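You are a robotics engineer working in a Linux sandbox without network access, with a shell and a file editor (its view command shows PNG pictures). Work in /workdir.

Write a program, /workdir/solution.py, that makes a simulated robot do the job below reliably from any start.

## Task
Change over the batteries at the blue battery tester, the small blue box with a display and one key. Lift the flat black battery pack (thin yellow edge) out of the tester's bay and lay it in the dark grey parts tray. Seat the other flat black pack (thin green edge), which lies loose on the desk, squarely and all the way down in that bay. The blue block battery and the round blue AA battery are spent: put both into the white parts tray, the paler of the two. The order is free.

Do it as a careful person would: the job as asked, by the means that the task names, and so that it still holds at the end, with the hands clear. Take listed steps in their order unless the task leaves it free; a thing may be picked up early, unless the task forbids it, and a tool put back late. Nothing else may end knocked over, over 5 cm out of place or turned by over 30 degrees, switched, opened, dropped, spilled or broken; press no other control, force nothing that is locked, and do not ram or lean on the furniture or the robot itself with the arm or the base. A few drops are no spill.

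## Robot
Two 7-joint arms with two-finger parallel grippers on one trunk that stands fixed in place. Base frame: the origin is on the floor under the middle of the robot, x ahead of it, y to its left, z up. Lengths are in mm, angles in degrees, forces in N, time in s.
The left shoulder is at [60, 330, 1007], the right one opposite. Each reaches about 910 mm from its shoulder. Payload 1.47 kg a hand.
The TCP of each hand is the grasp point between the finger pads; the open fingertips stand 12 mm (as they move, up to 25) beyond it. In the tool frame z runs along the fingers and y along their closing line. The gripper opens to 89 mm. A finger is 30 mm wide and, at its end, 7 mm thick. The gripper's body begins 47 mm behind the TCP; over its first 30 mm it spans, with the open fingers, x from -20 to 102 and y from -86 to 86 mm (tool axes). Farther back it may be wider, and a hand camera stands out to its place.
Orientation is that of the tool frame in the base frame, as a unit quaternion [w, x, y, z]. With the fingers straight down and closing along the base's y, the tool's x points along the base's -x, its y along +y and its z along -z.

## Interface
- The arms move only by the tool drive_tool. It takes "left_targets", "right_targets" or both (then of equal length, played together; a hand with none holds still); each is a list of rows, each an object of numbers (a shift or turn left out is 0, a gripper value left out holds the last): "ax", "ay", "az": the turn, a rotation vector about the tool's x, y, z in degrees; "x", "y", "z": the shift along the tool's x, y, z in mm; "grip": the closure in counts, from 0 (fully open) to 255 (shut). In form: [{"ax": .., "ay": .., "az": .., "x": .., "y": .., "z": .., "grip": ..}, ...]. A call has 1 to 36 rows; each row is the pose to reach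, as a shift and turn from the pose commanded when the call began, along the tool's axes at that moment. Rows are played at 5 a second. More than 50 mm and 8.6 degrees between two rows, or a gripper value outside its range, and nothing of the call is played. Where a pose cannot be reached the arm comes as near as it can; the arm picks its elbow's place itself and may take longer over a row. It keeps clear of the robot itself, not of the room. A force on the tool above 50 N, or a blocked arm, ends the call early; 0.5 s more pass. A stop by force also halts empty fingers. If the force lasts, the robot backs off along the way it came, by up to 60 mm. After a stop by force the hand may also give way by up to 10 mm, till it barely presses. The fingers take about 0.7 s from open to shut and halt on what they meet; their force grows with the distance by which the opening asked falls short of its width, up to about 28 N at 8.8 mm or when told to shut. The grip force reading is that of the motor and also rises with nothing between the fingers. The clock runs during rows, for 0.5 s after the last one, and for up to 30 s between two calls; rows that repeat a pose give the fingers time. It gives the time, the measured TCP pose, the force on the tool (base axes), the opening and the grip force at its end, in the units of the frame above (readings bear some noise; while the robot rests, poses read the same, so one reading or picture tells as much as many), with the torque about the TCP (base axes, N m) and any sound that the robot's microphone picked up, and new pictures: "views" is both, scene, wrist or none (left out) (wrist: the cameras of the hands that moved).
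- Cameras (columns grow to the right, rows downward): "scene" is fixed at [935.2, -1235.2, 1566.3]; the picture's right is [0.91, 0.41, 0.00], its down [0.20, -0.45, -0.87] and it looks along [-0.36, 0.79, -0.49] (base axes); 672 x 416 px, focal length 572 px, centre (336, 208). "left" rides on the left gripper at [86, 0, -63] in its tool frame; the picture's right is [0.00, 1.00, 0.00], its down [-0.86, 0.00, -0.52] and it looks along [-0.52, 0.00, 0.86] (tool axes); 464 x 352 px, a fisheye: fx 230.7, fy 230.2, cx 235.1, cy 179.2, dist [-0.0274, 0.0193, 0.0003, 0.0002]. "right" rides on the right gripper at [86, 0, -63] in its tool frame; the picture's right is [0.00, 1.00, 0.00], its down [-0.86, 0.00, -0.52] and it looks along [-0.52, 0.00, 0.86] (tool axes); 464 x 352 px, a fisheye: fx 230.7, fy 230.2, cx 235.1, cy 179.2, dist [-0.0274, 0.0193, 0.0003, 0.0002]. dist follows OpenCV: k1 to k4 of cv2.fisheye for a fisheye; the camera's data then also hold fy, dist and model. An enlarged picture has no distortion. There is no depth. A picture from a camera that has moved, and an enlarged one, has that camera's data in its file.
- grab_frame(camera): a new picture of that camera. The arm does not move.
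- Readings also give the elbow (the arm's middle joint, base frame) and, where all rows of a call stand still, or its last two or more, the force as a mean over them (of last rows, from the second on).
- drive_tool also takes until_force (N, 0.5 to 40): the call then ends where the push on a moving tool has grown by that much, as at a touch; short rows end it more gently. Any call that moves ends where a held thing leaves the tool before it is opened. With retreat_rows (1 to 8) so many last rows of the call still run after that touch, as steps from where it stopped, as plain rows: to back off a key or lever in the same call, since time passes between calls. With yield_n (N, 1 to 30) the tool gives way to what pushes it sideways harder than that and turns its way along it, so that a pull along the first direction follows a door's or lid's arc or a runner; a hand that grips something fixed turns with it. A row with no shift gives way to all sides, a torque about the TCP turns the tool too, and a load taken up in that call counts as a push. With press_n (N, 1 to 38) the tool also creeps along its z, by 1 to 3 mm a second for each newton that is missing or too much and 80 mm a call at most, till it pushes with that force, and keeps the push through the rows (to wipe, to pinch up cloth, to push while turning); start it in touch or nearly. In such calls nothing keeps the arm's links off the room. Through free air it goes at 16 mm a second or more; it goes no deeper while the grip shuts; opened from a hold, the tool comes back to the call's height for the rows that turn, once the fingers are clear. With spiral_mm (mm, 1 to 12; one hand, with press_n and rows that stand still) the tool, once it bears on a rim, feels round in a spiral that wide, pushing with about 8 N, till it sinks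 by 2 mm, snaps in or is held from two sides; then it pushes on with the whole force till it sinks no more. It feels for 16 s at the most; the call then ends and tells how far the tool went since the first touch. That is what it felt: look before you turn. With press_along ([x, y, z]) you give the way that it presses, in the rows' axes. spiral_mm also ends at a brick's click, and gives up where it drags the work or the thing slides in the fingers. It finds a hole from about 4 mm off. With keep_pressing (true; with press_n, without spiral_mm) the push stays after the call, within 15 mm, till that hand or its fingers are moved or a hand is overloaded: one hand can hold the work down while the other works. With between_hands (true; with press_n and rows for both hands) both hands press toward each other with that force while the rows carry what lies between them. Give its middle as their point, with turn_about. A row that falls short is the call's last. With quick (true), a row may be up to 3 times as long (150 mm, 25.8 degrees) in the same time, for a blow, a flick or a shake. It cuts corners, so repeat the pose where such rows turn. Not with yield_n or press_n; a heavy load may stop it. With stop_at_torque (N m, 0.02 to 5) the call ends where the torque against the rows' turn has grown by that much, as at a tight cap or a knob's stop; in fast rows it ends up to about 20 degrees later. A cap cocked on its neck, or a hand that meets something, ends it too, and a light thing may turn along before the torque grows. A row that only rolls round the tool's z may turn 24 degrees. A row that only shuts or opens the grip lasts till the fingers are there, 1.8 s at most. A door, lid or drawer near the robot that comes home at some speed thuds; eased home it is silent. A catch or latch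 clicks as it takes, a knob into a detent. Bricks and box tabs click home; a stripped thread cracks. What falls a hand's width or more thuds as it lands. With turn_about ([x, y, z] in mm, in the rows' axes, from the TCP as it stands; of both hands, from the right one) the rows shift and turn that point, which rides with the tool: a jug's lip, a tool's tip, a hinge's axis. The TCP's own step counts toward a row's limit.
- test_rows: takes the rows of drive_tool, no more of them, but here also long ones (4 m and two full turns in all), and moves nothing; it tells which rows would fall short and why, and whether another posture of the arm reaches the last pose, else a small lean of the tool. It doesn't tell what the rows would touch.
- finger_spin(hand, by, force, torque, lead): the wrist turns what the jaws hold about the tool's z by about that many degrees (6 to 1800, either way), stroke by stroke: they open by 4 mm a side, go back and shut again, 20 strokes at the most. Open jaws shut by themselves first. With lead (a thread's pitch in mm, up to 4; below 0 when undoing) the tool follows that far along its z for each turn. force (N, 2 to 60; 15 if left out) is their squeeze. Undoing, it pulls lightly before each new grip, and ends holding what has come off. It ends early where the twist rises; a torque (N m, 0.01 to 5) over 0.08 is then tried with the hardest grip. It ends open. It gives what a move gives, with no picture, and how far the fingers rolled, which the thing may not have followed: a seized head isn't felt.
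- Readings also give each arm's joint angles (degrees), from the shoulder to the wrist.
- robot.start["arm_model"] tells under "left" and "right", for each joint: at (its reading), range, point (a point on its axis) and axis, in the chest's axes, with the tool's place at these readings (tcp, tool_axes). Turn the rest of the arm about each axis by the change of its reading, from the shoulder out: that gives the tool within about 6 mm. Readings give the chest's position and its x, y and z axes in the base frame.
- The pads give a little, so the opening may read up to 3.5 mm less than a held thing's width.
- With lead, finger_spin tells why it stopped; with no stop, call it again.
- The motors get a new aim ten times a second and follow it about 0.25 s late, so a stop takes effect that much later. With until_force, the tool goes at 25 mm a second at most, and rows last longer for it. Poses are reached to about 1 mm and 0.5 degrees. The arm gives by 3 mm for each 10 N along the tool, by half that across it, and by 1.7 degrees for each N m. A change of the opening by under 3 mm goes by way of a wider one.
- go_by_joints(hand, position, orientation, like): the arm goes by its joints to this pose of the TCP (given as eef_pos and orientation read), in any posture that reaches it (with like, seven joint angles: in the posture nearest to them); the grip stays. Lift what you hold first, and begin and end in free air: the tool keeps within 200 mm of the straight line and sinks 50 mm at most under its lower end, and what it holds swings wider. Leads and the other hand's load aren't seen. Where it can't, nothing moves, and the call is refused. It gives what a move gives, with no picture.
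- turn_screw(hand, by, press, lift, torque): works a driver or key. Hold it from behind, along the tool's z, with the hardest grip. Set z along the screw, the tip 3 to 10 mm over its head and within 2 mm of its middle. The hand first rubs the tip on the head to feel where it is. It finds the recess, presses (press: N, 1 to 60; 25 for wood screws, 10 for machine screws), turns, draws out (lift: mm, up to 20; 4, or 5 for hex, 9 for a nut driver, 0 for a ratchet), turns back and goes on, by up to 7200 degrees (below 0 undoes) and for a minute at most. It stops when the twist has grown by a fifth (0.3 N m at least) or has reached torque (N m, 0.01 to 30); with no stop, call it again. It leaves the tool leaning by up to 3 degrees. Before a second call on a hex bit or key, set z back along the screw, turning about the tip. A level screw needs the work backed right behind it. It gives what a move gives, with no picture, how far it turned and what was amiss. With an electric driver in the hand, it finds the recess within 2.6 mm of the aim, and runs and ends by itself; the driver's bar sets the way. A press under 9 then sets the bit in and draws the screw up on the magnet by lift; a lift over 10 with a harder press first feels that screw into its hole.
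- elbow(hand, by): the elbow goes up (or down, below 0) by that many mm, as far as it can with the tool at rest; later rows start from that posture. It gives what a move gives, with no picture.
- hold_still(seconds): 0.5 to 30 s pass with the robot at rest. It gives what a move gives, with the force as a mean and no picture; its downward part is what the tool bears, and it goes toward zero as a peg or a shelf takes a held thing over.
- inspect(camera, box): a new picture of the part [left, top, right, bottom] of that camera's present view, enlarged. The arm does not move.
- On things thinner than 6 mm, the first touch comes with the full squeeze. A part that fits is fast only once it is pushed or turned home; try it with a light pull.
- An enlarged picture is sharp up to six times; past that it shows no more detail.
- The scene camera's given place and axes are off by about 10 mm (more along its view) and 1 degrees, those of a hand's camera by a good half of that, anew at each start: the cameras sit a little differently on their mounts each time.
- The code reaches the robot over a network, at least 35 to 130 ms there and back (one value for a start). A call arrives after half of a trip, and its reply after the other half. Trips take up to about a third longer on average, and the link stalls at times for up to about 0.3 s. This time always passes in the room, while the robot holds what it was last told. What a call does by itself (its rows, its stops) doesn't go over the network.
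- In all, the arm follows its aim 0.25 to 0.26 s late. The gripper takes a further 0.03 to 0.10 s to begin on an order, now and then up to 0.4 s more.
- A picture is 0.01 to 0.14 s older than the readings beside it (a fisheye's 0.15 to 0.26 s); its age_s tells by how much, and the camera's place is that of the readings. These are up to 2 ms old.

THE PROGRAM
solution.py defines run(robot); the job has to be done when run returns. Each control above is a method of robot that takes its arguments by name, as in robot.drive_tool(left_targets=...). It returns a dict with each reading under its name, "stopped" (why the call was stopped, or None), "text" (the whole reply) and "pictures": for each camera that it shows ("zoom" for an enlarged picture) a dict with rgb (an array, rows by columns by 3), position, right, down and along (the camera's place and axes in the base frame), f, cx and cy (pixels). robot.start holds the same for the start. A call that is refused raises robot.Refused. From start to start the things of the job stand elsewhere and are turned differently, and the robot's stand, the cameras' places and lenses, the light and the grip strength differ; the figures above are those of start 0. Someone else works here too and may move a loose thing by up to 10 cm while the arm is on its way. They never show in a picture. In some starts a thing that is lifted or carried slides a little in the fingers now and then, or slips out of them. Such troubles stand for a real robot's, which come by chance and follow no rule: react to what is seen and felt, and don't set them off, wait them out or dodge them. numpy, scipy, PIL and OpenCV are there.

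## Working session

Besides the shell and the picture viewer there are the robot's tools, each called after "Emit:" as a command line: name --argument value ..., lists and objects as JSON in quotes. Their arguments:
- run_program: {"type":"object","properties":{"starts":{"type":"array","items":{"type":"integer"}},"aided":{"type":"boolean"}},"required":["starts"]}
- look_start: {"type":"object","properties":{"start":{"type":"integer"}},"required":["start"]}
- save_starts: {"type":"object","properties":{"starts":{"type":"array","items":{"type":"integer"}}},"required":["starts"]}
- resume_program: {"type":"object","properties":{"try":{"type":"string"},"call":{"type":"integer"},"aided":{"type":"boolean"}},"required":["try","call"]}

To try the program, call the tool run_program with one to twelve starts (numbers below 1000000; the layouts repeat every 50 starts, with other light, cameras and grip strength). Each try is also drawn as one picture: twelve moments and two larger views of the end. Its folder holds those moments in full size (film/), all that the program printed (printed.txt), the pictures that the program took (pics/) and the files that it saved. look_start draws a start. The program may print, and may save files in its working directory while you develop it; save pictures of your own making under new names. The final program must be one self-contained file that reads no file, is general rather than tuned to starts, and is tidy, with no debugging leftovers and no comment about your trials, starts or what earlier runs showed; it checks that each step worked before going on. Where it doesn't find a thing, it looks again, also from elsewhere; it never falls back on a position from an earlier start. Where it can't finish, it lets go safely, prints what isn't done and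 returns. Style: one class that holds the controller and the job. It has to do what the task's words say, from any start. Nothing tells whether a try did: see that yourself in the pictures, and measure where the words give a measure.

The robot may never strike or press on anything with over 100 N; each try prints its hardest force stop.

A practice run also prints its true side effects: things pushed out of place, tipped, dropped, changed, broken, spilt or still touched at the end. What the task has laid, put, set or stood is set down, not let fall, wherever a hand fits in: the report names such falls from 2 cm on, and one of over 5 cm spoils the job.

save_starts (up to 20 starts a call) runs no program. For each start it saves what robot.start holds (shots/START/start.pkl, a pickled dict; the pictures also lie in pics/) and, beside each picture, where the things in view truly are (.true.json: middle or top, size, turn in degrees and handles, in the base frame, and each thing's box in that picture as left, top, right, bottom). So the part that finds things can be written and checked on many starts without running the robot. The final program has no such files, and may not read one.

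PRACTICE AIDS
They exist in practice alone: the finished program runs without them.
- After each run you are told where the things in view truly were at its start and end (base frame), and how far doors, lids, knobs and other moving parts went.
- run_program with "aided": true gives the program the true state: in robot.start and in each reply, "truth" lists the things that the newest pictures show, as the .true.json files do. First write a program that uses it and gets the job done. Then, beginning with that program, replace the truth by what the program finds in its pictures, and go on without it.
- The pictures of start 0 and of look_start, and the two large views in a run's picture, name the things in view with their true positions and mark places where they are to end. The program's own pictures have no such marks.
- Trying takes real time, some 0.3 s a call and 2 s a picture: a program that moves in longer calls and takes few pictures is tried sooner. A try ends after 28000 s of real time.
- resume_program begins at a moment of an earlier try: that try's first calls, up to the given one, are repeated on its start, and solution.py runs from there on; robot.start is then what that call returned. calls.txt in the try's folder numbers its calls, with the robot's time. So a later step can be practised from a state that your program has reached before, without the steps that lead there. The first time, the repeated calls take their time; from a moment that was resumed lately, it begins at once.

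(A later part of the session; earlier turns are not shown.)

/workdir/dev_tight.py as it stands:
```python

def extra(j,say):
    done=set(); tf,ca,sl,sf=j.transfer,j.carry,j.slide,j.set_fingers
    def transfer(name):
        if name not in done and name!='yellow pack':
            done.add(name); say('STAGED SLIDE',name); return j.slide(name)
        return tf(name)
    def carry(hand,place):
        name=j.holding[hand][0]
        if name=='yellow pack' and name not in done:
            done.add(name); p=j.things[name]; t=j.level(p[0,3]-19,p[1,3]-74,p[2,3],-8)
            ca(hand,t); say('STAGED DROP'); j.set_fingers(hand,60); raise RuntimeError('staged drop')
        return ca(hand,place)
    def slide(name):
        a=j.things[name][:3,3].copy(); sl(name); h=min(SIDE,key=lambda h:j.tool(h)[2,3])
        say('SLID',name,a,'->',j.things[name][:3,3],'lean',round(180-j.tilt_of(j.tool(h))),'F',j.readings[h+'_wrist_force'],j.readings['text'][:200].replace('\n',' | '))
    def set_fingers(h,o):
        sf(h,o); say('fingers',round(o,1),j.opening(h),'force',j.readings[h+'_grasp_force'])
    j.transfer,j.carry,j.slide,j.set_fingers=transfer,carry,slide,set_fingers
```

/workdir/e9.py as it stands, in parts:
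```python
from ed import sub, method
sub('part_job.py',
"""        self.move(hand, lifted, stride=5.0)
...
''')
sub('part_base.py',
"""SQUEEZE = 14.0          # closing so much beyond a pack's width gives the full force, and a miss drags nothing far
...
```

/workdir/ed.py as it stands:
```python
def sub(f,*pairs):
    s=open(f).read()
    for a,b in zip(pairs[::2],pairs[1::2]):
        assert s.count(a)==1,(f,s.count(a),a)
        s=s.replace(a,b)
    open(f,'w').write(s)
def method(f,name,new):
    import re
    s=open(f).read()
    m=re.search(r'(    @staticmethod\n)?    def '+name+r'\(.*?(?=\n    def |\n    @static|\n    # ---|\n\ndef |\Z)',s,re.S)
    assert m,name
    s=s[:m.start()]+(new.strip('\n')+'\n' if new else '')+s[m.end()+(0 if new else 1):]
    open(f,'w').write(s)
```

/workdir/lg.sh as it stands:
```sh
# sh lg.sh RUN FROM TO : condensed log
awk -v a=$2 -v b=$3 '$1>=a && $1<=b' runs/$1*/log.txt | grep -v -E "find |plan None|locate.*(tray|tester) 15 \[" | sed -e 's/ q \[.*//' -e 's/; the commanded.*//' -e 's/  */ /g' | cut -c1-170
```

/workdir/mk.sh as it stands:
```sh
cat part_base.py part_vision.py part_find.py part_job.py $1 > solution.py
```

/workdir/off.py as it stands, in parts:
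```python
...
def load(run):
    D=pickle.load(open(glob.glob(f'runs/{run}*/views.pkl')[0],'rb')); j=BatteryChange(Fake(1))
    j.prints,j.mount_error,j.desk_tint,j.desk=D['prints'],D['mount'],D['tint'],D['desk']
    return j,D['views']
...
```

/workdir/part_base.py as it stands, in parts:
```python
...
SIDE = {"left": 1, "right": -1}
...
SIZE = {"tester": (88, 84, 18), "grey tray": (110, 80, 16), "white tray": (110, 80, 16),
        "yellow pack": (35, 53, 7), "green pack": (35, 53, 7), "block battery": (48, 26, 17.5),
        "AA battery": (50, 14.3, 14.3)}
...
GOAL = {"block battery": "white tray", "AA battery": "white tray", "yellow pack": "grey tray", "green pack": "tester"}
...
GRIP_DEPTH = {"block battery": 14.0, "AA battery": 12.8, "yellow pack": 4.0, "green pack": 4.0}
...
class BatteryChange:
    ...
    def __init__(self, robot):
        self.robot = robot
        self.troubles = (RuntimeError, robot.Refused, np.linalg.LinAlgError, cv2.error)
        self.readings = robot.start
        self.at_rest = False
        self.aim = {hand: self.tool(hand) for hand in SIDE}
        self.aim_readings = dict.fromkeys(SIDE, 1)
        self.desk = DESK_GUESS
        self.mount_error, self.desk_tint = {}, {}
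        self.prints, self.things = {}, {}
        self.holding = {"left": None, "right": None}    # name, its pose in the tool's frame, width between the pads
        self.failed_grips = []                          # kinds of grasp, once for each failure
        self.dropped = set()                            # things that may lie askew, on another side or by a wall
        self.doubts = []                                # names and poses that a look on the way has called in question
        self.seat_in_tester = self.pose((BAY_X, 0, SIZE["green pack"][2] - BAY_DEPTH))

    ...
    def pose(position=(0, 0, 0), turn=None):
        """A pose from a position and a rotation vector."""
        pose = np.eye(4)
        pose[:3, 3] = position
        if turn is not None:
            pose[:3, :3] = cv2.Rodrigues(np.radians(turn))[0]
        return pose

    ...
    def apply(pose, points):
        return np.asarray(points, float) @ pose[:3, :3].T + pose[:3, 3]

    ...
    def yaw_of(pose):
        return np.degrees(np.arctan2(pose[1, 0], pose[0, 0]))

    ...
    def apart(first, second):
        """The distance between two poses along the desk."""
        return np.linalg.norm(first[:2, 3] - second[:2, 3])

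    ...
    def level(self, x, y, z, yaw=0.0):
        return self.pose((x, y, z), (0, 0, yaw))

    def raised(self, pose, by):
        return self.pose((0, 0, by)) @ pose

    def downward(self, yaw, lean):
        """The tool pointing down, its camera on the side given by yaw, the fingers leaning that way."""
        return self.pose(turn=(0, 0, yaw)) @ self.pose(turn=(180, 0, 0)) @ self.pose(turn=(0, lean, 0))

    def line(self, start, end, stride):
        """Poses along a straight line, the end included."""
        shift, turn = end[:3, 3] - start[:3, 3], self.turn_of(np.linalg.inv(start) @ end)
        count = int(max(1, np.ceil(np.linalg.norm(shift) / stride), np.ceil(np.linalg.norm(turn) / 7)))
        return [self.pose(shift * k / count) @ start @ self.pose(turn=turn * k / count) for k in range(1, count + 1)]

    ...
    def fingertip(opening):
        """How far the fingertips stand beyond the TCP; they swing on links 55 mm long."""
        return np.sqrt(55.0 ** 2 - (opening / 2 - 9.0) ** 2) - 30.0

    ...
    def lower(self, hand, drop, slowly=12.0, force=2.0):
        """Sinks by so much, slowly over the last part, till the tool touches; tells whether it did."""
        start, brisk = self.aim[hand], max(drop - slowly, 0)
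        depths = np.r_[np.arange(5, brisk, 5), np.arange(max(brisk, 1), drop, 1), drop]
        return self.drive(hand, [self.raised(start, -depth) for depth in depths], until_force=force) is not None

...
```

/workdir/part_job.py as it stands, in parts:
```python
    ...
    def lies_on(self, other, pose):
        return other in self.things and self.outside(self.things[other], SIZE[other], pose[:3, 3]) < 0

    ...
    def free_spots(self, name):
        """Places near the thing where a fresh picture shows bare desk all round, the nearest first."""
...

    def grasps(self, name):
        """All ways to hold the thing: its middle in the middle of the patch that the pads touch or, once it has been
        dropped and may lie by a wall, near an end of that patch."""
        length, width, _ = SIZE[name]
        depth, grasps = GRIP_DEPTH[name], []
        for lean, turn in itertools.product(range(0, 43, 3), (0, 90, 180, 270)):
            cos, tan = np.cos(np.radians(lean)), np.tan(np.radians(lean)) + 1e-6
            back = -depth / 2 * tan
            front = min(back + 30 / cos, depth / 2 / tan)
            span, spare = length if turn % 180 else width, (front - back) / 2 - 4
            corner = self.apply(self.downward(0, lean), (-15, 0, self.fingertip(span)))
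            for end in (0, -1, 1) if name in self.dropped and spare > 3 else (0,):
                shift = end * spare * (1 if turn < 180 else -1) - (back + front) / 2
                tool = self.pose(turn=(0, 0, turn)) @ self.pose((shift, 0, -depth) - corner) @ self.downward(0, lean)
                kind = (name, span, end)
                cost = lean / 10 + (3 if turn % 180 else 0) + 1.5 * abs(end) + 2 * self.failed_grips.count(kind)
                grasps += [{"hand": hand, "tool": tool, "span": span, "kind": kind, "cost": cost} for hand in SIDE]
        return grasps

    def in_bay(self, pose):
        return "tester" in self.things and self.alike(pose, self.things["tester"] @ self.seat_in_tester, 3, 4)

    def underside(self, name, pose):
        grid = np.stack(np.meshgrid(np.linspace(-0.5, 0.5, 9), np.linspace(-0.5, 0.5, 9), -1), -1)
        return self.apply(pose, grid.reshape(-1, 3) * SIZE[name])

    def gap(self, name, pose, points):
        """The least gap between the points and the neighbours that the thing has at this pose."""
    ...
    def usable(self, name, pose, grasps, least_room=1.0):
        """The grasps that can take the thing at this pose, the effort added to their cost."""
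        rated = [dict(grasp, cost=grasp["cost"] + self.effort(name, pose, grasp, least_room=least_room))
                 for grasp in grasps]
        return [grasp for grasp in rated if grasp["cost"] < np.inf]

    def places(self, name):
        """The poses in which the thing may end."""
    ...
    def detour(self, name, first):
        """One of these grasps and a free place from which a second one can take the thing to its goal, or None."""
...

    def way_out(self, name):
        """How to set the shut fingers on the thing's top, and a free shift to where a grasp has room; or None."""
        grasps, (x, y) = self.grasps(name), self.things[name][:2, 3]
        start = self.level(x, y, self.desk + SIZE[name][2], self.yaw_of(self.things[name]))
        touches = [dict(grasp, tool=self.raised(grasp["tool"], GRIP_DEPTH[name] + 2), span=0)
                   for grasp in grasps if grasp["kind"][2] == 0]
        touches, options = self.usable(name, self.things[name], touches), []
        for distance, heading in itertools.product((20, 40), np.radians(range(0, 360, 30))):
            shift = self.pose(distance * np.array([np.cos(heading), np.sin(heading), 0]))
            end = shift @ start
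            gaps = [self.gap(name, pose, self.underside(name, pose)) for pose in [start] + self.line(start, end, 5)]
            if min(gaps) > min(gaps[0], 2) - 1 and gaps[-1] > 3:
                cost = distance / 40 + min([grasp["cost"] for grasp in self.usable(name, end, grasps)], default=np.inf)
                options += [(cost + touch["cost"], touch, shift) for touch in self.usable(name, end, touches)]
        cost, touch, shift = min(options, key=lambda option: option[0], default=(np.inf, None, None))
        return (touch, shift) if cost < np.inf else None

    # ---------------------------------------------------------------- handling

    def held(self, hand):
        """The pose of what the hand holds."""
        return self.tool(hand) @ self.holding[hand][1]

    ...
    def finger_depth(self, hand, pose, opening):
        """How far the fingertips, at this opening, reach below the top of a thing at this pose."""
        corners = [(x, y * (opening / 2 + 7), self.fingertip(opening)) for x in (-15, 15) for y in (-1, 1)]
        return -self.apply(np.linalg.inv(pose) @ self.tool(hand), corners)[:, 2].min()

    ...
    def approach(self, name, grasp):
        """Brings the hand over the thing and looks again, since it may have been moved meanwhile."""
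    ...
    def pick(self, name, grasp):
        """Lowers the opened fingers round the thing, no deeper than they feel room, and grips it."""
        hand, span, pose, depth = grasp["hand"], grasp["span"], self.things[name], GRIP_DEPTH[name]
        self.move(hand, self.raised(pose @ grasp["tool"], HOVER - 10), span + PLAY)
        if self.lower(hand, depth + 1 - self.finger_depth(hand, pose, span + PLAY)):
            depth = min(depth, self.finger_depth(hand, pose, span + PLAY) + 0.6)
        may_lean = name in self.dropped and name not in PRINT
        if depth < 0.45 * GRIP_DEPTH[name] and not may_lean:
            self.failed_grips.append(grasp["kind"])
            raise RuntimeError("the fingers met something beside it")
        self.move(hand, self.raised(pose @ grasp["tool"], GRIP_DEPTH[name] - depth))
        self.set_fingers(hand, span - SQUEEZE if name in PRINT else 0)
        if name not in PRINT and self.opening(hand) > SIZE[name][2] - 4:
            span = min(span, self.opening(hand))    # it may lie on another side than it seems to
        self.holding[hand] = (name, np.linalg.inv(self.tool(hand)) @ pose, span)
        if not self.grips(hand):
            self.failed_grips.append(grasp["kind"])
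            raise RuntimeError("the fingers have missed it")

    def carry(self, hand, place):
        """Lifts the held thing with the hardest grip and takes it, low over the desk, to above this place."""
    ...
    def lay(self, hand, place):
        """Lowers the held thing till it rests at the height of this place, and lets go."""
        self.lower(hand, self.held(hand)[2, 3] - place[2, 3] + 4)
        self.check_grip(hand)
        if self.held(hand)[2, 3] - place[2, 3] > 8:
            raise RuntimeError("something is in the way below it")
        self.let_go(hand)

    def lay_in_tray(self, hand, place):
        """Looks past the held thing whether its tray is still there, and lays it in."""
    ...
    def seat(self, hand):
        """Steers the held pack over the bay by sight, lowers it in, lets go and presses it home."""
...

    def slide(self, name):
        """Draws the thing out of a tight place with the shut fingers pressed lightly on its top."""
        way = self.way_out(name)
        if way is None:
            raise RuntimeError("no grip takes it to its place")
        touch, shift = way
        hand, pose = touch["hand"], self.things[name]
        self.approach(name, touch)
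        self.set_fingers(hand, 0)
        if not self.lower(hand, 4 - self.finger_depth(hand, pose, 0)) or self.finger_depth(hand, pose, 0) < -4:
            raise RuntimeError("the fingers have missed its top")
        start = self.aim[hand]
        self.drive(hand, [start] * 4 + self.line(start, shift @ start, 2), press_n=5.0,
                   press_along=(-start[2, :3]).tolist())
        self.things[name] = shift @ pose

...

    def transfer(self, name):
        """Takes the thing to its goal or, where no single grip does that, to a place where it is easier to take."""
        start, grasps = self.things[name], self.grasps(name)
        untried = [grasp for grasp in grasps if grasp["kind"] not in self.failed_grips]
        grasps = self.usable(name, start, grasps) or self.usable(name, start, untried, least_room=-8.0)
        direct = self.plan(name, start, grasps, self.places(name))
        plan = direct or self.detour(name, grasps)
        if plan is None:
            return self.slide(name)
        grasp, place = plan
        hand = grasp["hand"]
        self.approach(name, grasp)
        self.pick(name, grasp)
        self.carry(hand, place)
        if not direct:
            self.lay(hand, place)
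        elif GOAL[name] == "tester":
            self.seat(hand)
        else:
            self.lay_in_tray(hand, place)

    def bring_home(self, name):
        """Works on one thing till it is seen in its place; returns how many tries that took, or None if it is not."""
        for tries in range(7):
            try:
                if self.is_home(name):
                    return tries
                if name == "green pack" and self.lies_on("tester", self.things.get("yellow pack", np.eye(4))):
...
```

View /workdir/v/a.png

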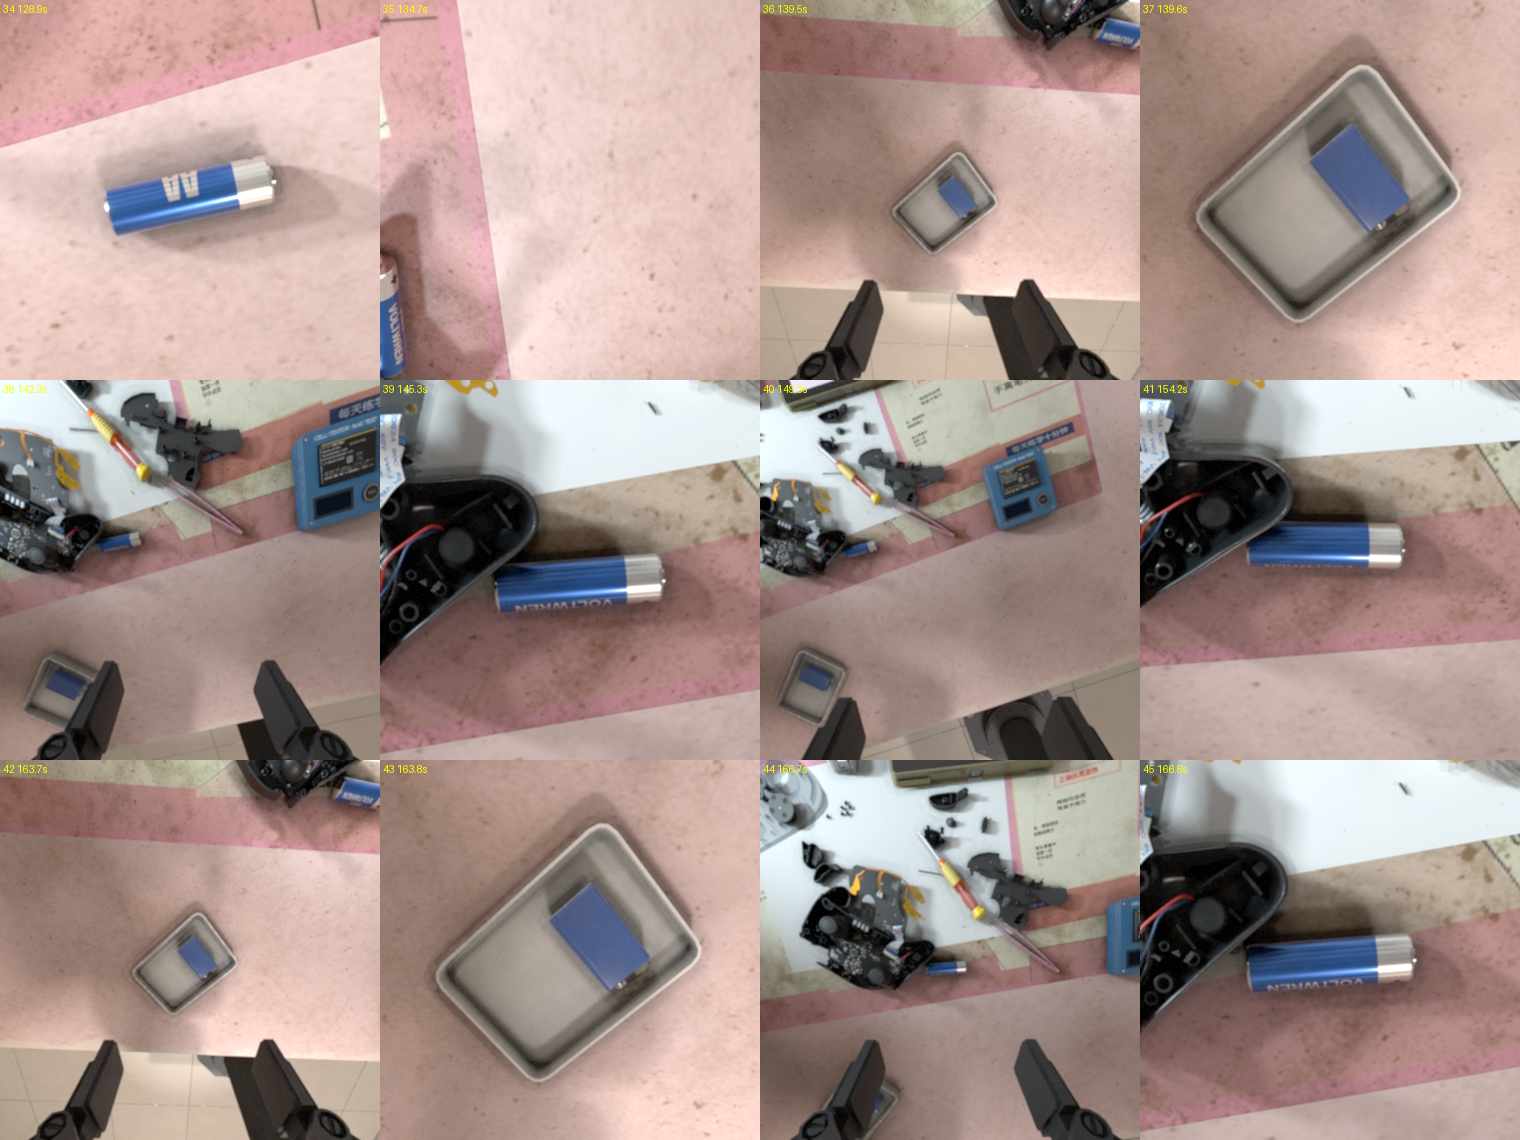

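```bash
cd /workdir; cp part_base.py part_base_033.bak; cp part_job.py part_job_033.bak
cat > e10.py <<'EOF'
from ed import *
sub('part_base.py',
"        self.failed_grips = []                          # kinds of grasp, once for each failure\n",
"        self.failed_grips = []                          # the thing's name, its pose and the kind of grasp\n")
method('part_job.py','grasps','''
    def grasps(self, name):
        """All ways to hold the thing: its middle in the middle of the patch that the pads touch or, once it has been
        dropped or missed and may lie by something else, near an end of that patch."""
        length, width, _ = SIZE[name]
        depth, grasps = GRIP_DEPTH[name], []
        hemmed_in = name in self.dropped or any(other == name for other, _, _ in self.failed_grips)
        for lean, turn in itertools.product(range(0, 43, 3), (0, 90, 180, 270)):
            cos, tan = np.cos(np.radians(lean)), np.tan(np.radians(lean)) + 1e-6
            back = -depth / 2 * tan
            front = min(back + 30 / cos, depth / 2 / tan)
            span, spare = length if turn % 180 else width, (front - back) / 2 - 4
            corner = self.apply(self.downward(0, lean), (-15, 0, self.fingertip(span)))
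            for end in (0, -1, 1) if hemmed_in and spare > 3 else (0,):
                shift = end * spare * (1 if turn < 180 else -1) - (back + front) / 2
                tool = self.pose(turn=(0, 0, turn)) @ self.pose((shift, 0, -depth) - corner) @ self.downward(0, lean)
                cost = lean / 10 + (3 if turn % 180 else 0) + 1.5 * abs(end)
                grasps += [{"hand": hand, "tool": tool, "span": span, "kind": (span, end), "cost": cost}
                           for hand in SIDE]
        return grasps
''')
method('part_job.py','way_out','''
    def way_out(self, name):
        """How to set the shut fingers on the thing's top, and a free shift toward bare desk that gives a grasp room;
        or None."""
        if self.lies_on("tester", self.things[name]):
            return None
        grasps, (x, y), spots = self.grasps(name), self.things[name][:2, 3], self.free_spots(name)[:40]
        start = self.level(x, y, self.desk + SIZE[name][2], self.yaw_of(self.things[name]))
        touches = [dict(grasp, tool=self.raised(grasp["tool"], GRIP_DEPTH[name] + 2), span=0)
                   for grasp in grasps if grasp["kind"][1] == 0]
        touches, options = self.usable(name, self.things[name], touches), []
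        for distance, heading in itertools.product((20, 40), np.radians(range(0, 360, 30))):
            shift = self.pose(distance * np.array([np.cos(heading), np.sin(heading), 0]))
            end = shift @ start
            gaps = [self.gap(name, pose, self.underside(name, pose)) for pose in [start] + self.line(start, end, 5)]
            if min(gaps) > min(gaps[0], 2) - 1 and gaps[-1] > 3:
                cost = distance / 40 + min([grasp["cost"] for grasp in self.usable(name, end, grasps)], default=np.inf)
                cost += min([np.linalg.norm(spot - end[:3, 3]) / 10 for spot in spots], default=0)
                options += [(cost + touch["cost"], touch, shift) for touch in self.usable(name, end, touches)]
        cost, touch, shift = min(options, key=lambda option: option[0], default=(np.inf, None, None))
        return (touch, shift) if cost < np.inf else None
''')
sub('part_job.py',
'''            self.failed_grips.append(grasp["kind"])
            raise RuntimeError("the fingers met''','''            self.failed_grips.append((name, pose, grasp["kind"]))
            raise RuntimeError("the fingers met''',
'''            self.failed_grips.append(grasp["kind"])
            raise RuntimeError("the fingers have missed it")''','''            self.failed_grips.append((name, pose, grasp["kind"]))
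            raise RuntimeError("the fingers have missed it")''')
method('part_job.py','transfer','''
    def transfer(self, name):
        """Takes the thing to its goal or, where no single grip does that, to a place where it is easier to take.

        A grasp that has failed where it lies is put behind others, and after three failures the thing is drawn away.
        """
        start = self.things[name]
        failed = [kind for other, pose, kind in self.failed_grips if other == name and self.apart(pose, start) < 10]
        grasps = [dict(grasp, cost=grasp["cost"] + 2 * failed.count(grasp["kind"])) for grasp in self.grasps(name)]
        grasps = self.usable(name, start, grasps) or self.usable(name, start, grasps, least_room=-8.0)
        direct = self.plan(name, start, grasps, self.places(name))
        plan = direct or self.detour(name, grasps)
        if plan is None or len(failed) % 4 == 3:
            self.failed_grips.append((name, start, None))
            return self.slide(name)
        grasp, place = plan
        hand = grasp["hand"]
        self.approach(name, grasp)
        self.pick(name, grasp)
        self.carry(hand, place)
        if not direct:
            self.lay(hand, place)
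        elif GOAL[name] == "tester":
            self.seat(hand)
        else:
            self.lay_in_tray(hand, place)
''')
EOF
python3 e10.py && grep -n 'kind' part_job.py && time python3 t13.py 250 | tail -8; time python3 t19.py 1200
```

```text
135:                grasps += [{"hand": hand, "tool": tool, "span": span, "kind": (span, end), "cost": cost}
239:                   for grasp in grasps if grasp["kind"][1] == 0]
300:            self.failed_grips.append((name, pose, grasp["kind"]))
308:            self.failed_grips.append((name, pose, grasp["kind"]))
445:        failed = [kind for other, pose, kind in self.failed_grips if other == name and self.apart(pose, start) < 10]
446:        grasps = [dict(grasp, cost=grasp["cost"] + 2 * failed.count(grasp["kind"])) for grasp in self.grasps(name)]
250 max time 3.4547009468078613
('AA battery', 'home') 64 
('AA battery', 'ok') 226 
('AA battery', 'slide ok') 10 [56, 66, 67, 74, 461, 468, 677, 859]
('block battery', 'home') 176 
('block battery', 'ok') 124 
('green pack', 'ok') 292 
('green pack', 'slide ok') 8 [196, 588, 596, 763, 788, 796, 965, 1165]
('yellow pack', 'home') 123 
('yellow pack', 'ok') 170 
('yellow pack', 'slide ok') 7 [124, 146, 324, 338, 738, 905, 924]
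real	2m1.418s
user	3m58.104s
sys	0m0.208s

real	5m3.302s
user	9m30.427s
sys	0m0.423s
```

```bash
cd /workdir; cat > e11.py <<'EOF'
from ed import *
sub('part_job.py',
'''        if plan is None or len(failed) % 4 == 3:
            self.failed_grips.append((name, start, None))
            return self.slide(name)
''','''        way = self.way_out(name) if plan is None or len(failed) % 4 == 3 else None
        if way:
            self.failed_grips.append((name, start, None))
            return self.slide(name, *way)
        if plan is None:
            raise RuntimeError("no grip takes it to its place")
''',
'''    def slide(self, name):
''','''    def slide(self, name, touch, shift):
''',
'''        way = self.way_out(name)
        if way is None:
            raise RuntimeError("no grip takes it to its place")
        touch, shift = way
''','')
EOF
python3 e11.py
python3 - <<'EOF'
import pickle,numpy as np
s=pickle.load(open('/workdir/shots/46/start.pkl','rb'))
am={h:{k:np.array(v).tolist() for k,v in s['arm_model'][h].items()} for h in ('left','right')}
L={h:{k:float(s['pictures'][h][k]) for k in ('f','cx','cy')} for h in ('left','right')}
open('/workdir/dev_resume.py','w').write(f'''

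_run=run
def run(robot):
    class R:
        Refused=robot.Refused
        start=dict(robot.start)
        def __getattr__(s,n): return getattr(robot,n)
    R.start.setdefault('arm_model',{am!r})
    R.start.setdefault('chest position',{list(map(float,s['chest position']))!r})
    R.start['pictures']={{h:dict(v,rgb=np.zeros((352,464,3))) for h,v in {L!r}.items()}}
    _run(R())
''')
EOF
sh mk.sh "dev_log.py dev_resume.py"; python3 -c "import ast;ast.parse(open('solution.py').read())"
```

```text
(no output)
```

Emit:
resume_program --try "033_start646" --call 112 --aided true

```text
start 646: the program ran to its end; ended at 671 s after 446 calls; force stops 0; side effects: none; picture: runs/034_start646/film.png
truly, at the start (base frame, mm): yellow-edged battery pack middle [832.0, -50.0, 767.0], turned -90.0 degrees; grey parts tray top [679.0, -400.0, 751.0], turned -134.0 degrees; green-edged battery pack middle [664.0, -240.0, 753.0], turned -62.0 degrees; battery tester bay top [832.0, -50.0, 764.0], turned -90.0 degrees; block battery middle [716.0, 250.0, 759.0], turned -90.0 degrees; white parts tray top [646.0, 361.0, 751.0], turned -47.0 degrees; aa battery middle [749.0, 139.0, 757.0], turned 86.0 degrees; parts tray middle [646.0, 361.0, 758.0], turned -47.0 degrees; parts tray middle [679.0, -400.0, 758.0], turned -134.0 degrees; thumb stick middle [826.0, 276.0, 781.0], turned to 0.0 degrees (shut 0.0, open 20.0); pair of tweezers middle [832.0, 101.0, 755.0], turned -134.0 degrees
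truly, at the end (base frame, mm): yellow-edged battery pack middle [679.0, -401.0, 755.0], turned -156.0 degrees; grey parts tray top [679.0, -400.0, 751.0], turned -134.0 degrees; green-edged battery pack middle [832.0, -51.0, 767.0], turned -90.0 degrees; battery tester bay top [833.0, -50.0, 764.0], turned -90.0 degrees; block battery middle [658.0, 345.0, 760.0], turned -47.0 degrees; white parts tray top [646.0, 361.0, 751.0], turned -47.0 degrees; aa battery middle [631.0, 378.0, 759.0], turned 43.0 degrees; parts tray middle [646.0, 361.0, 758.0], turned -47.0 degrees; parts tray middle [679.0, -400.0, 758.0], turned -134.0 degrees
truly, parts that move: thumb stick turns from 0 (shut) to 20 (open) degrees: 0 at the start, 0 to 0 on the way, 0 at the end; test key slides from 0 (shut) to 2 (open) mm: -0 at the start, -0 to -0 on the way, -0 at the end; tweezer leg turns from 0 (shut) to 4 (open) degrees: -0 at the start, -0 to -0 on the way, -0 at the end; swivel cap turns from 0 (shut) to 360 (open) degrees: -0 at the start, -0 to -0 on the way, -0 at the end; heat key slides from 0 (shut) to 2 (open) mm: -0 at the start, -0 to -0 on the way, -0 at the end; top pedestal drawer slides from 0 (shut) to 455 (open) mm: 0 at the start, 0 to 0 on the way, 0 at the end; thumb stick turns from 0 (shut) to 20 (open) degrees: 0 at the start, 0 to 0 on the way, 0 at the end; thumb stick turns from 0 (shut) to 20 (open) degrees: 0 at the start, 0 to 0 on the way, 0 at the end
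AA battery: the fingers met something beside it
AA battery: the fingers met something beside it
AA battery: the fingers met something beside it
AA battery: the fingers have missed its top
AA battery: the fingers met something beside it
AA battery: the fingers met something beside it
AA battery: the fingers met something beside it
Done: all four batteries are seen in their places.
```

```bash
cd /workdir; sh lg.sh 034 60 260 | grep -v -E "locate.*(tray|block)|is_home"
```

```text
 64 214.8 locate #20 r tester 20 [819. -50. 768.] yaw 0.0 tilt 0.0 true [820.0, -50.0, 759.0] yaw -90.0 tilt 0 z [750.0, 768.0] 
 64 214.8 bring_home block battery
 73 222.8 bring_home AA battery
 80 228.0 locate #27 l AA battery 15 [822.5 198.6 764.3] yaw 84.5 tilt 0.0 true [822.0, 199.0, 757.0] yaw 84.0 tilt 168 z [749.0, 766.0] 
 81 228.0 locate #28 l AA battery 20 [821.7 198.8 764.3] yaw 85.4 tilt 0.0 true [822.0, 199.0, 757.0] yaw 84.0 tilt 168 z [749.0, 766.0] 
 81 228.0 transfer AA battery
 81 228.0 detour AA battery
 84 231.3 plan left turn -90 lean 21 -> [730.9 199.4 764.3] yaw 20.0 tilt 0.0 
 84 231.3 plan left turn 0 lean 0 -> [629.9 376.9 765.3] yaw 43.4 tilt 0.0 
 84 231.3 detour left turn -90 lean 21 -> [730.9 199.4 764.3] yaw 20.0 tilt 0.0 
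 88 235.4 locate #30 l AA battery 15 [821.2 198.7 764.3] yaw 86.9 tilt 0.0 true [822.0, 199.0, 757.0] yaw 84.0 tilt 168 z [749.0, 766.0] 
 88 235.4 pick AA battery
 90 238.6 lower 42.0 touched True F [-0.3, -0.5, 0.7] z 790.9 
 90 238.6 -> pick raised RuntimeError('the fingers met something beside it')
 90 238.6 -> transfer raised RuntimeError('the fingers met something beside it')
 90 238.6 recover
 99 246.9 locate #33 l AA battery 15 [822.5 198.9 764.3] yaw 83.7 tilt 0.0 true [822.0, 199.0, 757.0] yaw 84.0 tilt 168 z [749.0, 766.0] 
100 246.9 locate #34 l AA battery 20 [821.6 199.1 764.3] yaw 85.2 tilt 0.0 true [822.0, 199.0, 757.0] yaw 84.0 tilt 168 z [749.0, 766.0] 
100 246.9 transfer AA battery
100 246.9 detour AA battery
103 251.2 plan left turn -90 lean 18 -> [730.8 199.5 764.3] yaw 20.0 tilt 0.0 
103 251.2 plan left turn 0 lean 0 -> [630.1 377.3 765.3] yaw 43.1 tilt 0.0 
103 251.2 detour left turn -90 lean 18 -> [730.8 199.5 764.3] yaw 20.0 tilt 0.0 [2.0s]
107 255.7 locate #36 l AA battery 15 [821.4 198.8 764.3] yaw 86.7 tilt 0.0 true [822.0, 199.0, 757.0] yaw 84.0 tilt 168 z [749.0, 766.0] 
107 255.7 pick AA battery
109 259.4 lower 42.6 touched True F [0.1, 0.0, 1.2] z 787.1 
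109 259.4 -> pick raised RuntimeError('the fingers met something beside it')
109 259.4 -> transfer raised RuntimeError('the fingers met something beside it')
109 259.4 recover
118 269.1 locate #39 l AA battery 15 [822.6 198.8 764.3] yaw 84.3 tilt 0.0 true [822.0, 199.0, 757.0] yaw 84.0 tilt 168 z [749.0, 766.0] 
119 269.1 locate #40 l AA battery 20 [821.8 198.6 764.3] yaw 84.7 tilt 0.0 true [822.0, 199.0, 757.0] yaw 84.0 tilt 168 z [749.0, 766.0] 
119 269.1 transfer AA battery
119 269.1 detour AA battery
122 273.4 plan left turn -90 lean 21 -> [730.9 159.3 764.3] yaw 20.0 tilt 0.0 
122 273.4 plan left turn 0 lean 3 -> [630.1 377.3 765.3] yaw 43.2 tilt 0.0 
122 273.4 detour left turn -90 lean 21 -> [730.9 159.3 764.3] yaw 20.0 tilt 0.0 [2.1s]
126 277.9 locate #42 l AA battery 15 [821.3 198.8 764.3] yaw 86.0 tilt 0.0 true [822.0, 199.0, 757.0] yaw 84.0 tilt 168 z [749.0, 766.0] 
126 277.9 pick AA battery
128 281.2 lower 42.8 touched True F [-0.6, 0.0, 0.9] z 791.6 
128 281.2 -> pick raised RuntimeError('the fingers met something beside it')
128 281.2 -> transfer raised RuntimeError('the fingers met something beside it')
128 281.2 recover
137 289.7 locate #45 l AA battery 15 [822.9 198.9 764.3] yaw 83.5 tilt 0.0 true [822.0, 199.0, 757.0] yaw 84.0 tilt 168 z [749.0, 766.0] 
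138 289.7 locate #46 l AA battery 20 [822. 198.8 764.3] yaw 85.3 tilt 0.0 true [822.0, 199.0, 757.0] yaw 84.0 tilt 168 z [749.0, 766.0] 
138 289.7 transfer AA battery
138 289.7 detour AA battery
141 294.1 plan left turn -90 lean 18 -> [711. 199.4 764.3] yaw 20.0 tilt 0.0 
141 294.1 plan left turn 0 lean 0 -> [630. 377.2 765.3] yaw 43.3 tilt 0.0 
141 294.1 detour left turn -90 lean 18 -> [711. 199.4 764.3] yaw 20.0 tilt 0.0 [2.1s]
146 300.6 locate #49 l AA battery 15 [821.6 198.7 764.3] yaw 86.2 tilt 0.0 true [822.0, 199.0, 757.0] yaw 84.0 tilt 168 z [749.0, 766.0] 
148 307.6 lower 53.9 touched False F [-1.3, 0.8, 1.4] z 789.1 
148 307.6 -> transfer raised RuntimeError('the fingers have missed its top')
148 307.6 recover
157 316.5 locate #52 l AA battery 15 [822.8 198.9 764.3] yaw 83.6 tilt 0.0 true [822.0, 199.0, 757.0] yaw 84.0 tilt 167 z [748.0, 766.0] 
158 316.5 locate #53 l AA battery 20 [822. 198.8 764.3] yaw 85.2 tilt 0.0 true [822.0, 199.0, 757.0] yaw 84.0 tilt 167 z [748.0, 766.0] 
158 316.5 transfer AA battery
158 316.5 detour AA battery
161 320.9 plan left turn -90 lean 21 -> [731. 159.4 764.3] yaw 20.0 tilt 0.0 
161 320.9 plan left turn 0 lean 3 -> [630.3 377. 765.3] yaw 43.4 tilt 0.0 
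161 320.9 detour left turn -90 lean 21 -> [731. 159.4 764.3] yaw 20.0 tilt 0.0 [2.1s]
165 326.9 locate #55 l AA battery 15 [821.7 198.8 764.3] yaw 85.9 tilt 0.0 true [822.0, 199.0, 757.0] yaw 84.0 tilt 167 z [748.0, 766.0] 
165 326.9 pick AA battery
167 330.0 lower 42.2 touched True F [0.0, 0.1, 0.8] z 790.6 
167 330.0 -> pick raised RuntimeError('the fingers met something beside it')
167 330.0 -> transfer raised RuntimeError('the fingers met something beside it')
167 330.0 recover
176 338.7 locate #58 l AA battery 15 [822.7 199. 764.3] yaw 83.3 tilt 0.0 true [822.0, 199.0, 757.0] yaw 84.0 tilt 167 z [748.0, 766.0] 
177 338.7 locate #59 l AA battery 20 [822. 198.9 764.3] yaw 85.4 tilt 0.0 true [822.0, 199.0, 757.0] yaw 84.0 tilt 167 z [748.0, 766.0] 
177 338.7 transfer AA battery
177 338.7 detour AA battery
180 343.0 plan left turn -90 lean 18 -> [711. 199.4 764.3] yaw 140.0 tilt 0.0 
180 343.0 plan left turn 180 lean 0 -> [630.1 377. 765.3] yaw -136.8 tilt 0.0 
180 343.0 detour left turn -90 lean 18 -> [711. 199.4 764.3] yaw 140.0 tilt 0.0 [2.0s]
184 349.0 locate #61 l AA battery 15 [821.7 198.5 764.3] yaw 85.4 tilt 0.0 true [822.0, 199.0, 757.0] yaw 84.0 tilt 167 z [748.0, 766.0] 
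184 349.0 pick AA battery
186 352.7 lower 42.7 touched True F [-0.3, -0.4, 1.1] z 786.3 
186 352.7 -> pick raised RuntimeError('the fingers met something beside it')
186 352.7 -> transfer raised RuntimeError('the fingers met something beside it')
186 352.7 recover
195 361.4 locate #64 l AA battery 15 [822.9 198.7 764.3] yaw 83.5 tilt 0.0 true [822.0, 199.0, 757.0] yaw 84.0 tilt 167 z [748.0, 766.0] 
196 361.4 locate #65 l AA battery 20 [822. 198.6 764.3] yaw 85.1 tilt 0.0 true [822.0, 199.0, 757.0] yaw 84.0 tilt 167 z [748.0, 766.0] 
196 361.4 bring_home yellow pack
204 369.5 locate #68 r tester 60 NO 
204 369.5 locate #68 r yellow pack 15 [830.7 -50.3 772.2] yaw -0.1 tilt 5.6 true [832.0, -50.0, 767.0] yaw -90.0 tilt 0 z [764.0, 771.0] 
205 369.5 locate #69 r yellow pack 20 [830.5 -50.4 771.2] yaw -0.0 tilt 0.0 true [832.0, -50.0, 767.0] yaw -90.0 tilt 0 z [764.0, 771.0] 
205 369.5 transfer yellow pack
205 369.5 plan right turn 0 lean 33 -> [ 677.5 -400.1 758. ] yaw -66.0 tilt 0.0 
209 374.4 locate #70 r yellow pack 15 [830.9 -50.1 770.9] yaw -0.0 tilt 0.0 true [832.0, -50.0, 767.0] yaw -90.0 tilt 0 z [764.0, 771.0] 
209 374.4 pick yellow pack
211 380.1 lower 42.0 touched True F [-0.6, -0.2, -0.1] z 793.7 
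213 382.8 pick yellow pack w 52.7 top 770.9 depth 2.5 F [0.2, -1.2, 1.9]
215 388.0 carry w 52.7
218 392.6 lower 27.6 touched True F [0.4, 0.5, 0.3] z 782.7 held [ 678. -400. 758.3] yaw -65.8 tilt 0.1 
226 401.2 locate #73 r yellow pack 60 [ 677.4 -401.4 758.6] yaw -65.5 tilt 0.0 true [679.0, -401.0, 755.0] yaw -156.0 tilt 0 z [751.0, 758.0] 
227 401.2 locate #74 r yellow pack 15 [ 677.6 -401.1 758.8] yaw -65.5 tilt 0.0 true [679.0, -401.0, 755.0] yaw -156.0 tilt 0 z [751.0, 758.0] 
228 401.2 locate #75 r yellow pack 20 [ 677.3 -401.5 758.8] yaw -65.5 tilt 0.0 true [679.0, -401.0, 755.0] yaw -156.0 tilt 0 z [751.0, 758.0] 
228 401.2 bring_home green pack
232 404.6 locate #77 r tester 20 [819.4 -50.6 768.2] yaw 0.2 tilt 0.0 true [821.0, -51.0, 759.0] yaw -90.0 tilt 0 z [750.0, 768.0] 
235 408.1 locate #78 r green pack 15 [ 662.5 -240. 756.2] yaw 27.8 tilt 0.0 true [664.0, -240.0, 753.0] yaw -62.0 tilt 0 z [750.0, 757.0] 
236 408.1 locate #79 r green pack 20 [ 662.6 -240.3 757.3] yaw 27.9 tilt 0.0 true [664.0, -240.0, 753.0] yaw -62.0 tilt 0 z [750.0, 757.0] 
236 408.1 transfer green pack
236 408.1 detour green pack
239 410.8 plan right turn 0 lean 0 -> [ 671.3 -240.1 757. ] yaw 80.0 tilt 0.0 
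239 410.8 plan right turn 0 lean 0 -> [ 651.3 -240.1 757. ] yaw -80.0 tilt 0.0 
239 410.8 plan right turn 0 lean 33 -> [831.4 -50.6 771.2] yaw 0.2 tilt 0.0 
239 410.8 detour right turn 0 lean 0 -> [ 651.3 -240.1 757. ] yaw -80.0 tilt 0.0 
243 414.6 locate #81 r green pack 15 [ 662.6 -240.5 757.2] yaw 27.9 tilt 0.0 true [664.0, -240.0, 753.0] yaw -62.0 tilt 0 z [750.0, 757.0] 
243 414.6 pick green pack
245 420.1 lower 42.5 touched False F [-0.7, -0.5, -0.3] z 773.5 
247 422.8 pick green pack w 52.9 top 757.2 depth 4.1 F [0.2, 0.3, -0.4]
249 428.6 carry w 52.9
250 432.0 lower 30.3 touched True F [-0.1, -0.8, -0.2] z 775.6 held [ 651.2 -240.1 757.5] yaw -80.0 tilt 0.1 
258 440.9 locate #83 r tester 20 [819.1 -50.5 768.1] yaw 0.3 tilt 0.0 true [821.0, -51.0, 759.0] yaw -90.0 tilt 0 z [750.0, 768.0] 
```

```bash
cd /workdir; sh lg.sh 034 290 460 | grep -v -E "locate.*(tray|block|pack|tester)|is_home" | head -60
```

```text
294 492.6 bring_home block battery
303 502.4 bring_home AA battery
310 507.7 locate #100 l AA battery 15 [822.8 198.9 764.3] yaw 83.2 tilt 0.0 true [822.0, 199.0, 757.0] yaw 84.0 tilt 167 z [748.0, 766.0] 
311 507.7 locate #101 l AA battery 20 [821.9 198.8 764.3] yaw 85.3 tilt 0.0 true [822.0, 199.0, 757.0] yaw 84.0 tilt 167 z [748.0, 766.0] 
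311 507.7 transfer AA battery
311 507.7 detour AA battery
314 512.1 plan left turn -90 lean 21 -> [730.9 219.4 764.3] yaw 140.0 tilt 0.0 
314 512.1 plan left turn 180 lean 0 -> [630.1 377.2 765.3] yaw -136.9 tilt 0.0 
314 512.1 detour left turn -90 lean 21 -> [730.9 219.4 764.3] yaw 140.0 tilt 0.0 [2.2s]
318 517.5 locate #103 l AA battery 15 [821.8 198.9 764.3] yaw 85.5 tilt 0.0 true [822.0, 199.0, 757.0] yaw 84.0 tilt 167 z [748.0, 766.0] 
318 517.5 pick AA battery
320 520.6 lower 42.3 touched True F [-0.4, 1.1, 0.3] z 791.4 
320 520.6 -> pick raised RuntimeError('the fingers met something beside it')
320 520.6 -> transfer raised RuntimeError('the fingers met something beside it')
320 520.6 recover
329 530.7 locate #106 l AA battery 15 [822.8 199. 764.3] yaw 83.2 tilt 0.0 true [822.0, 199.0, 757.0] yaw 84.0 tilt 167 z [748.0, 766.0] 
330 530.7 locate #107 l AA battery 20 [821.9 198.9 764.3] yaw 84.6 tilt 0.0 true [822.0, 199.0, 757.0] yaw 84.0 tilt 167 z [748.0, 766.0] 
330 530.7 transfer AA battery
330 530.7 detour AA battery
333 535.8 plan left turn -90 lean 18 -> [711. 199.4 764.3] yaw 20.0 tilt 0.0 
333 535.8 plan left turn 0 lean 0 -> [629.8 377.2 765.3] yaw 43.4 tilt 0.0 
333 535.8 detour left turn -90 lean 18 -> [711. 199.4 764.3] yaw 20.0 tilt 0.0 [2.1s]
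338 540.9 locate #110 l AA battery 15 [821.8 198.7 764.3] yaw 84.9 tilt 0.0 true [822.0, 199.0, 757.0] yaw 84.0 tilt 167 z [748.0, 766.0] 
340 548.1 lower 53.4 touched True F [0.0, 0.0, -0.2] z 789.1 
350 562.7 locate #113 l AA battery 15 NO 
350 562.7 locate #113 l AA battery 120 [808.9 196.9 764.3] yaw 83.4 tilt 0.0 true [808.0, 197.0, 757.0] yaw 85.0 tilt 13 z [748.0, 766.0] 
351 562.7 locate #114 l AA battery 20 [808.4 196.4 764.3] yaw 84.8 tilt 0.0 true [808.0, 197.0, 757.0] yaw 85.0 tilt 13 z [748.0, 766.0] 
351 562.7 transfer AA battery
351 562.7 detour AA battery
354 567.0 plan left turn -90 lean 18 -> [724.2 198.2 764.3] yaw 20.0 tilt 0.0 
354 567.0 plan left turn 0 lean 0 -> [630. 377. 765.3] yaw 43.2 tilt 0.0 
354 567.0 detour left turn -90 lean 18 -> [724.2 198.2 764.3] yaw 20.0 tilt 0.0 [2.1s]
358 571.5 locate #116 l AA battery 15 [808.2 196.7 764.3] yaw 85.8 tilt 0.0 true [808.0, 197.0, 757.0] yaw 85.0 tilt 13 z [748.0, 766.0] 
358 571.5 pick AA battery
360 576.9 lower 42.1 touched False F [0.7, -0.2, 0.0] z 776.0 
362 579.6 pick AA battery w 50.0 top 764.3 depth 13.4 F [-0.7, 0.6, 0.2]
364 584.7 carry w 50.0
365 588.5 lower 39.7 touched True F [0.3, -0.7, 0.0] z 777.1 held [724.5 198.2 764.2] yaw 20.0 tilt 0.2 
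376 600.5 locate #119 l AA battery 15 [723.1 197.6 764.3] yaw 20.7 tilt 0.0 true [724.0, 198.0, 757.0] yaw 20.0 tilt 13 z [748.0, 766.0] 
377 600.5 locate #120 l AA battery 20 [723.1 197.6 764.3] yaw 20.6 tilt 0.0 true [724.0, 198.0, 757.0] yaw 20.0 tilt 13 z [748.0, 766.0] 
377 600.5 transfer AA battery
377 600.5 plan left turn 0 lean 0 -> [630.3 377.1 765.3] yaw 43.2 tilt 0.0 
381 606.9 locate #121 l AA battery 15 [719.9 196.9 764.3] yaw 20.0 tilt 0.0 true [724.0, 198.0, 757.0] yaw 20.0 tilt 13 z [748.0, 766.0] 
381 606.9 pick AA battery
383 612.6 lower 41.1 touched False F [0.1, -0.4, 0.8] z 775.3 
385 615.3 pick AA battery w 14.6 top 764.3 depth 12.9 F [-0.2, 1.0, -0.5]
387 620.2 carry w 14.6
390 625.4 lower 39.9 touched True F [-0.7, 0.6, 0.6] z 777.4 held [630.5 377.1 765.3] yaw 43.1 tilt 0.0 
398 633.5 locate #124 l AA battery 60 [630.4 376.9 764.3] yaw 43.5 tilt 0.0 true [631.0, 378.0, 759.0] yaw 43.0 tilt 13 z [750.0, 767.0] 
401 636.0 locate #125 l AA battery 15 [630.5 376.5 764.3] yaw 43.4 tilt 0.0 true [631.0, 378.0, 759.0] yaw 43.0 tilt 13 z [750.0, 767.0] 
402 636.0 locate #126 l AA battery 20 [637. 383. 764.3] yaw -137.2 tilt 0.0 true [631.0, 378.0, 759.0] yaw 43.0 tilt 13 z [750.0, 767.0] 
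402 636.0 bring_home yellow pack
409 641.2 bring_home green pack
415 645.5 bring_home block battery
420 652.0 locate #136 l AA battery 60 [630.4 376.8 764.3] yaw 43.5 tilt 0.0 true [631.0, 378.0, 759.0] yaw 43.0 tilt 13 z [750.0, 767.0] 
423 655.2 locate #137 l AA battery 15 [638.1 384. 764.3] yaw -136.7 tilt 0.0 true [631.0, 378.0, 759.0] yaw 43.0 tilt 13 z [750.0, 767.0] 
424 655.2 bring_home AA battery
428 657.6 locate #140 l AA battery 60 [630.2 376.6 764.3] yaw 43.5 tilt 0.0 true [631.0, 378.0, 759.0] yaw 43.0 tilt 13 z [750.0, 767.0] 
431 660.1 locate #141 l AA battery 15 [630.5 376.3 764.3] yaw 42.9 tilt 0.0 true [631.0, 378.0, 759.0] yaw 43.0 tilt 13 z [750.0, 767.0] 
432 660.1 locate #142 l AA battery 20 [637. 382.8 764.3] yaw -137.2 tilt 0.0 true [631.0, 378.0, 759.0] yaw 43.0 tilt 13 z [750.0, 767.0] 
```

```bash
cd /workdir; cat > e12.py <<'EOF'
from ed import *
sub('part_job.py',
'''        if not self.lower(hand, 4 - self.finger_depth(hand, pose, 0)) or self.finger_depth(hand, pose, 0) < -4:
''','''        touched = self.lower(hand, GRIP_DEPTH[name] - self.finger_depth(hand, pose, 0), slowly=GRIP_DEPTH[name] + 8)
        if not touched or self.finger_depth(hand, pose, 0) < -4:
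''')
sub('dev_tight.py',"return j.slide(name)","return j.slide(name,*j.way_out(name))",
"def slide(name):","def slide(name,*w):","sl(name);","sl(name,*w);")
EOF
python3 e12.py; sh mk.sh "dev_log.py dev_resume.py"; awk 'length>120' part_*.py | head
```

```text
(no output)
```

Emit:
resume_program --try "033_start646" --call 112 --aided true

```text
start 646: the program ran to its end; ended at 760 s after 517 calls; force stops 0; side effects: tiny spring tipped; picture: runs/035_start646/film.png
truly, at the start (base frame, mm): yellow-edged battery pack middle [832.0, -50.0, 767.0], turned -90.0 degrees; grey parts tray top [679.0, -400.0, 751.0], turned -134.0 degrees; green-edged battery pack middle [664.0, -240.0, 753.0], turned -62.0 degrees; battery tester bay top [832.0, -50.0, 764.0], turned -90.0 degrees; block battery middle [716.0, 250.0, 759.0], turned -90.0 degrees; white parts tray top [646.0, 361.0, 751.0], turned -47.0 degrees; aa battery middle [749.0, 139.0, 757.0], turned 86.0 degrees; parts tray middle [646.0, 361.0, 758.0], turned -47.0 degrees; parts tray middle [679.0, -400.0, 758.0], turned -134.0 degrees; thumb stick middle [826.0, 276.0, 781.0], turned to 0.0 degrees (shut 0.0, open 20.0); pair of tweezers middle [832.0, 101.0, 755.0], turned -134.0 degrees
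truly, at the end (base frame, mm): yellow-edged battery pack middle [679.0, -403.0, 755.0], turned -156.0 degrees; grey parts tray top [679.0, -400.0, 751.0], turned -134.0 degrees; green-edged battery pack middle [832.0, -50.0, 767.0], turned -90.0 degrees; battery tester bay top [833.0, -50.0, 764.0], turned -90.0 degrees; block battery middle [658.0, 345.0, 760.0], turned -47.0 degrees; white parts tray top [646.0, 361.0, 751.0], turned -47.0 degrees; aa battery middle [631.0, 378.0, 759.0], turned 43.0 degrees; parts tray middle [646.0, 361.0, 758.0], turned -47.0 degrees; parts tray middle [679.0, -400.0, 758.0], turned -134.0 degrees
truly, parts that move: thumb stick turns from 0 (shut) to 20 (open) degrees: 0 at the start, 0 to 0 on the way, 0 at the end; ribbon loop turns from 0 (shut) to 50 (open) degrees: -0 at the start, -0.1 to -0 on the way, -0.1 at the end; flex contact pad turns from 0 (shut) to 50 (open) degrees: 2.1 at the start, 1.8 to 2.2 on the way, 2.2 at the end; flex tail turns from 0 (shut) to 50 (open) degrees: -0 at the start, -0 to -0 on the way, -0 at the end; flex cable turns from 0 (shut) to 50 (open) degrees: -0 at the start, -0.2 to -0 on the way, -0.2 at the end; swivel cap turns from 0 (shut) to 360 (open) degrees: -0 at the start, -0 to -0 on the way, -0 at the end; test key slides from 0 (shut) to 2 (open) mm: -0 at the start, -0 to 1.2 on the way, -0 at the end; tweezer leg turns from 0 (shut) to 4 (open) degrees: -0 at the start, -0 to -0 on the way, -0 at the end
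AA battery: the fingers met something beside it
AA battery: the fingers met something beside it
AA battery: the fingers met something beside it
green pack: stopped in row 10 (right hand): the held thing left the tool; the commanded pose is now the measured one
green pack: the fingers met something beside it
green pack: the fingers met something beside it
green pack: the fingers met something beside it
green pack: it is not between the fingers
green pack: stopped in row 9 (right hand): the held thing left the tool; the commanded pose is now the measured one
Done: all four batteries are seen in their places.
```

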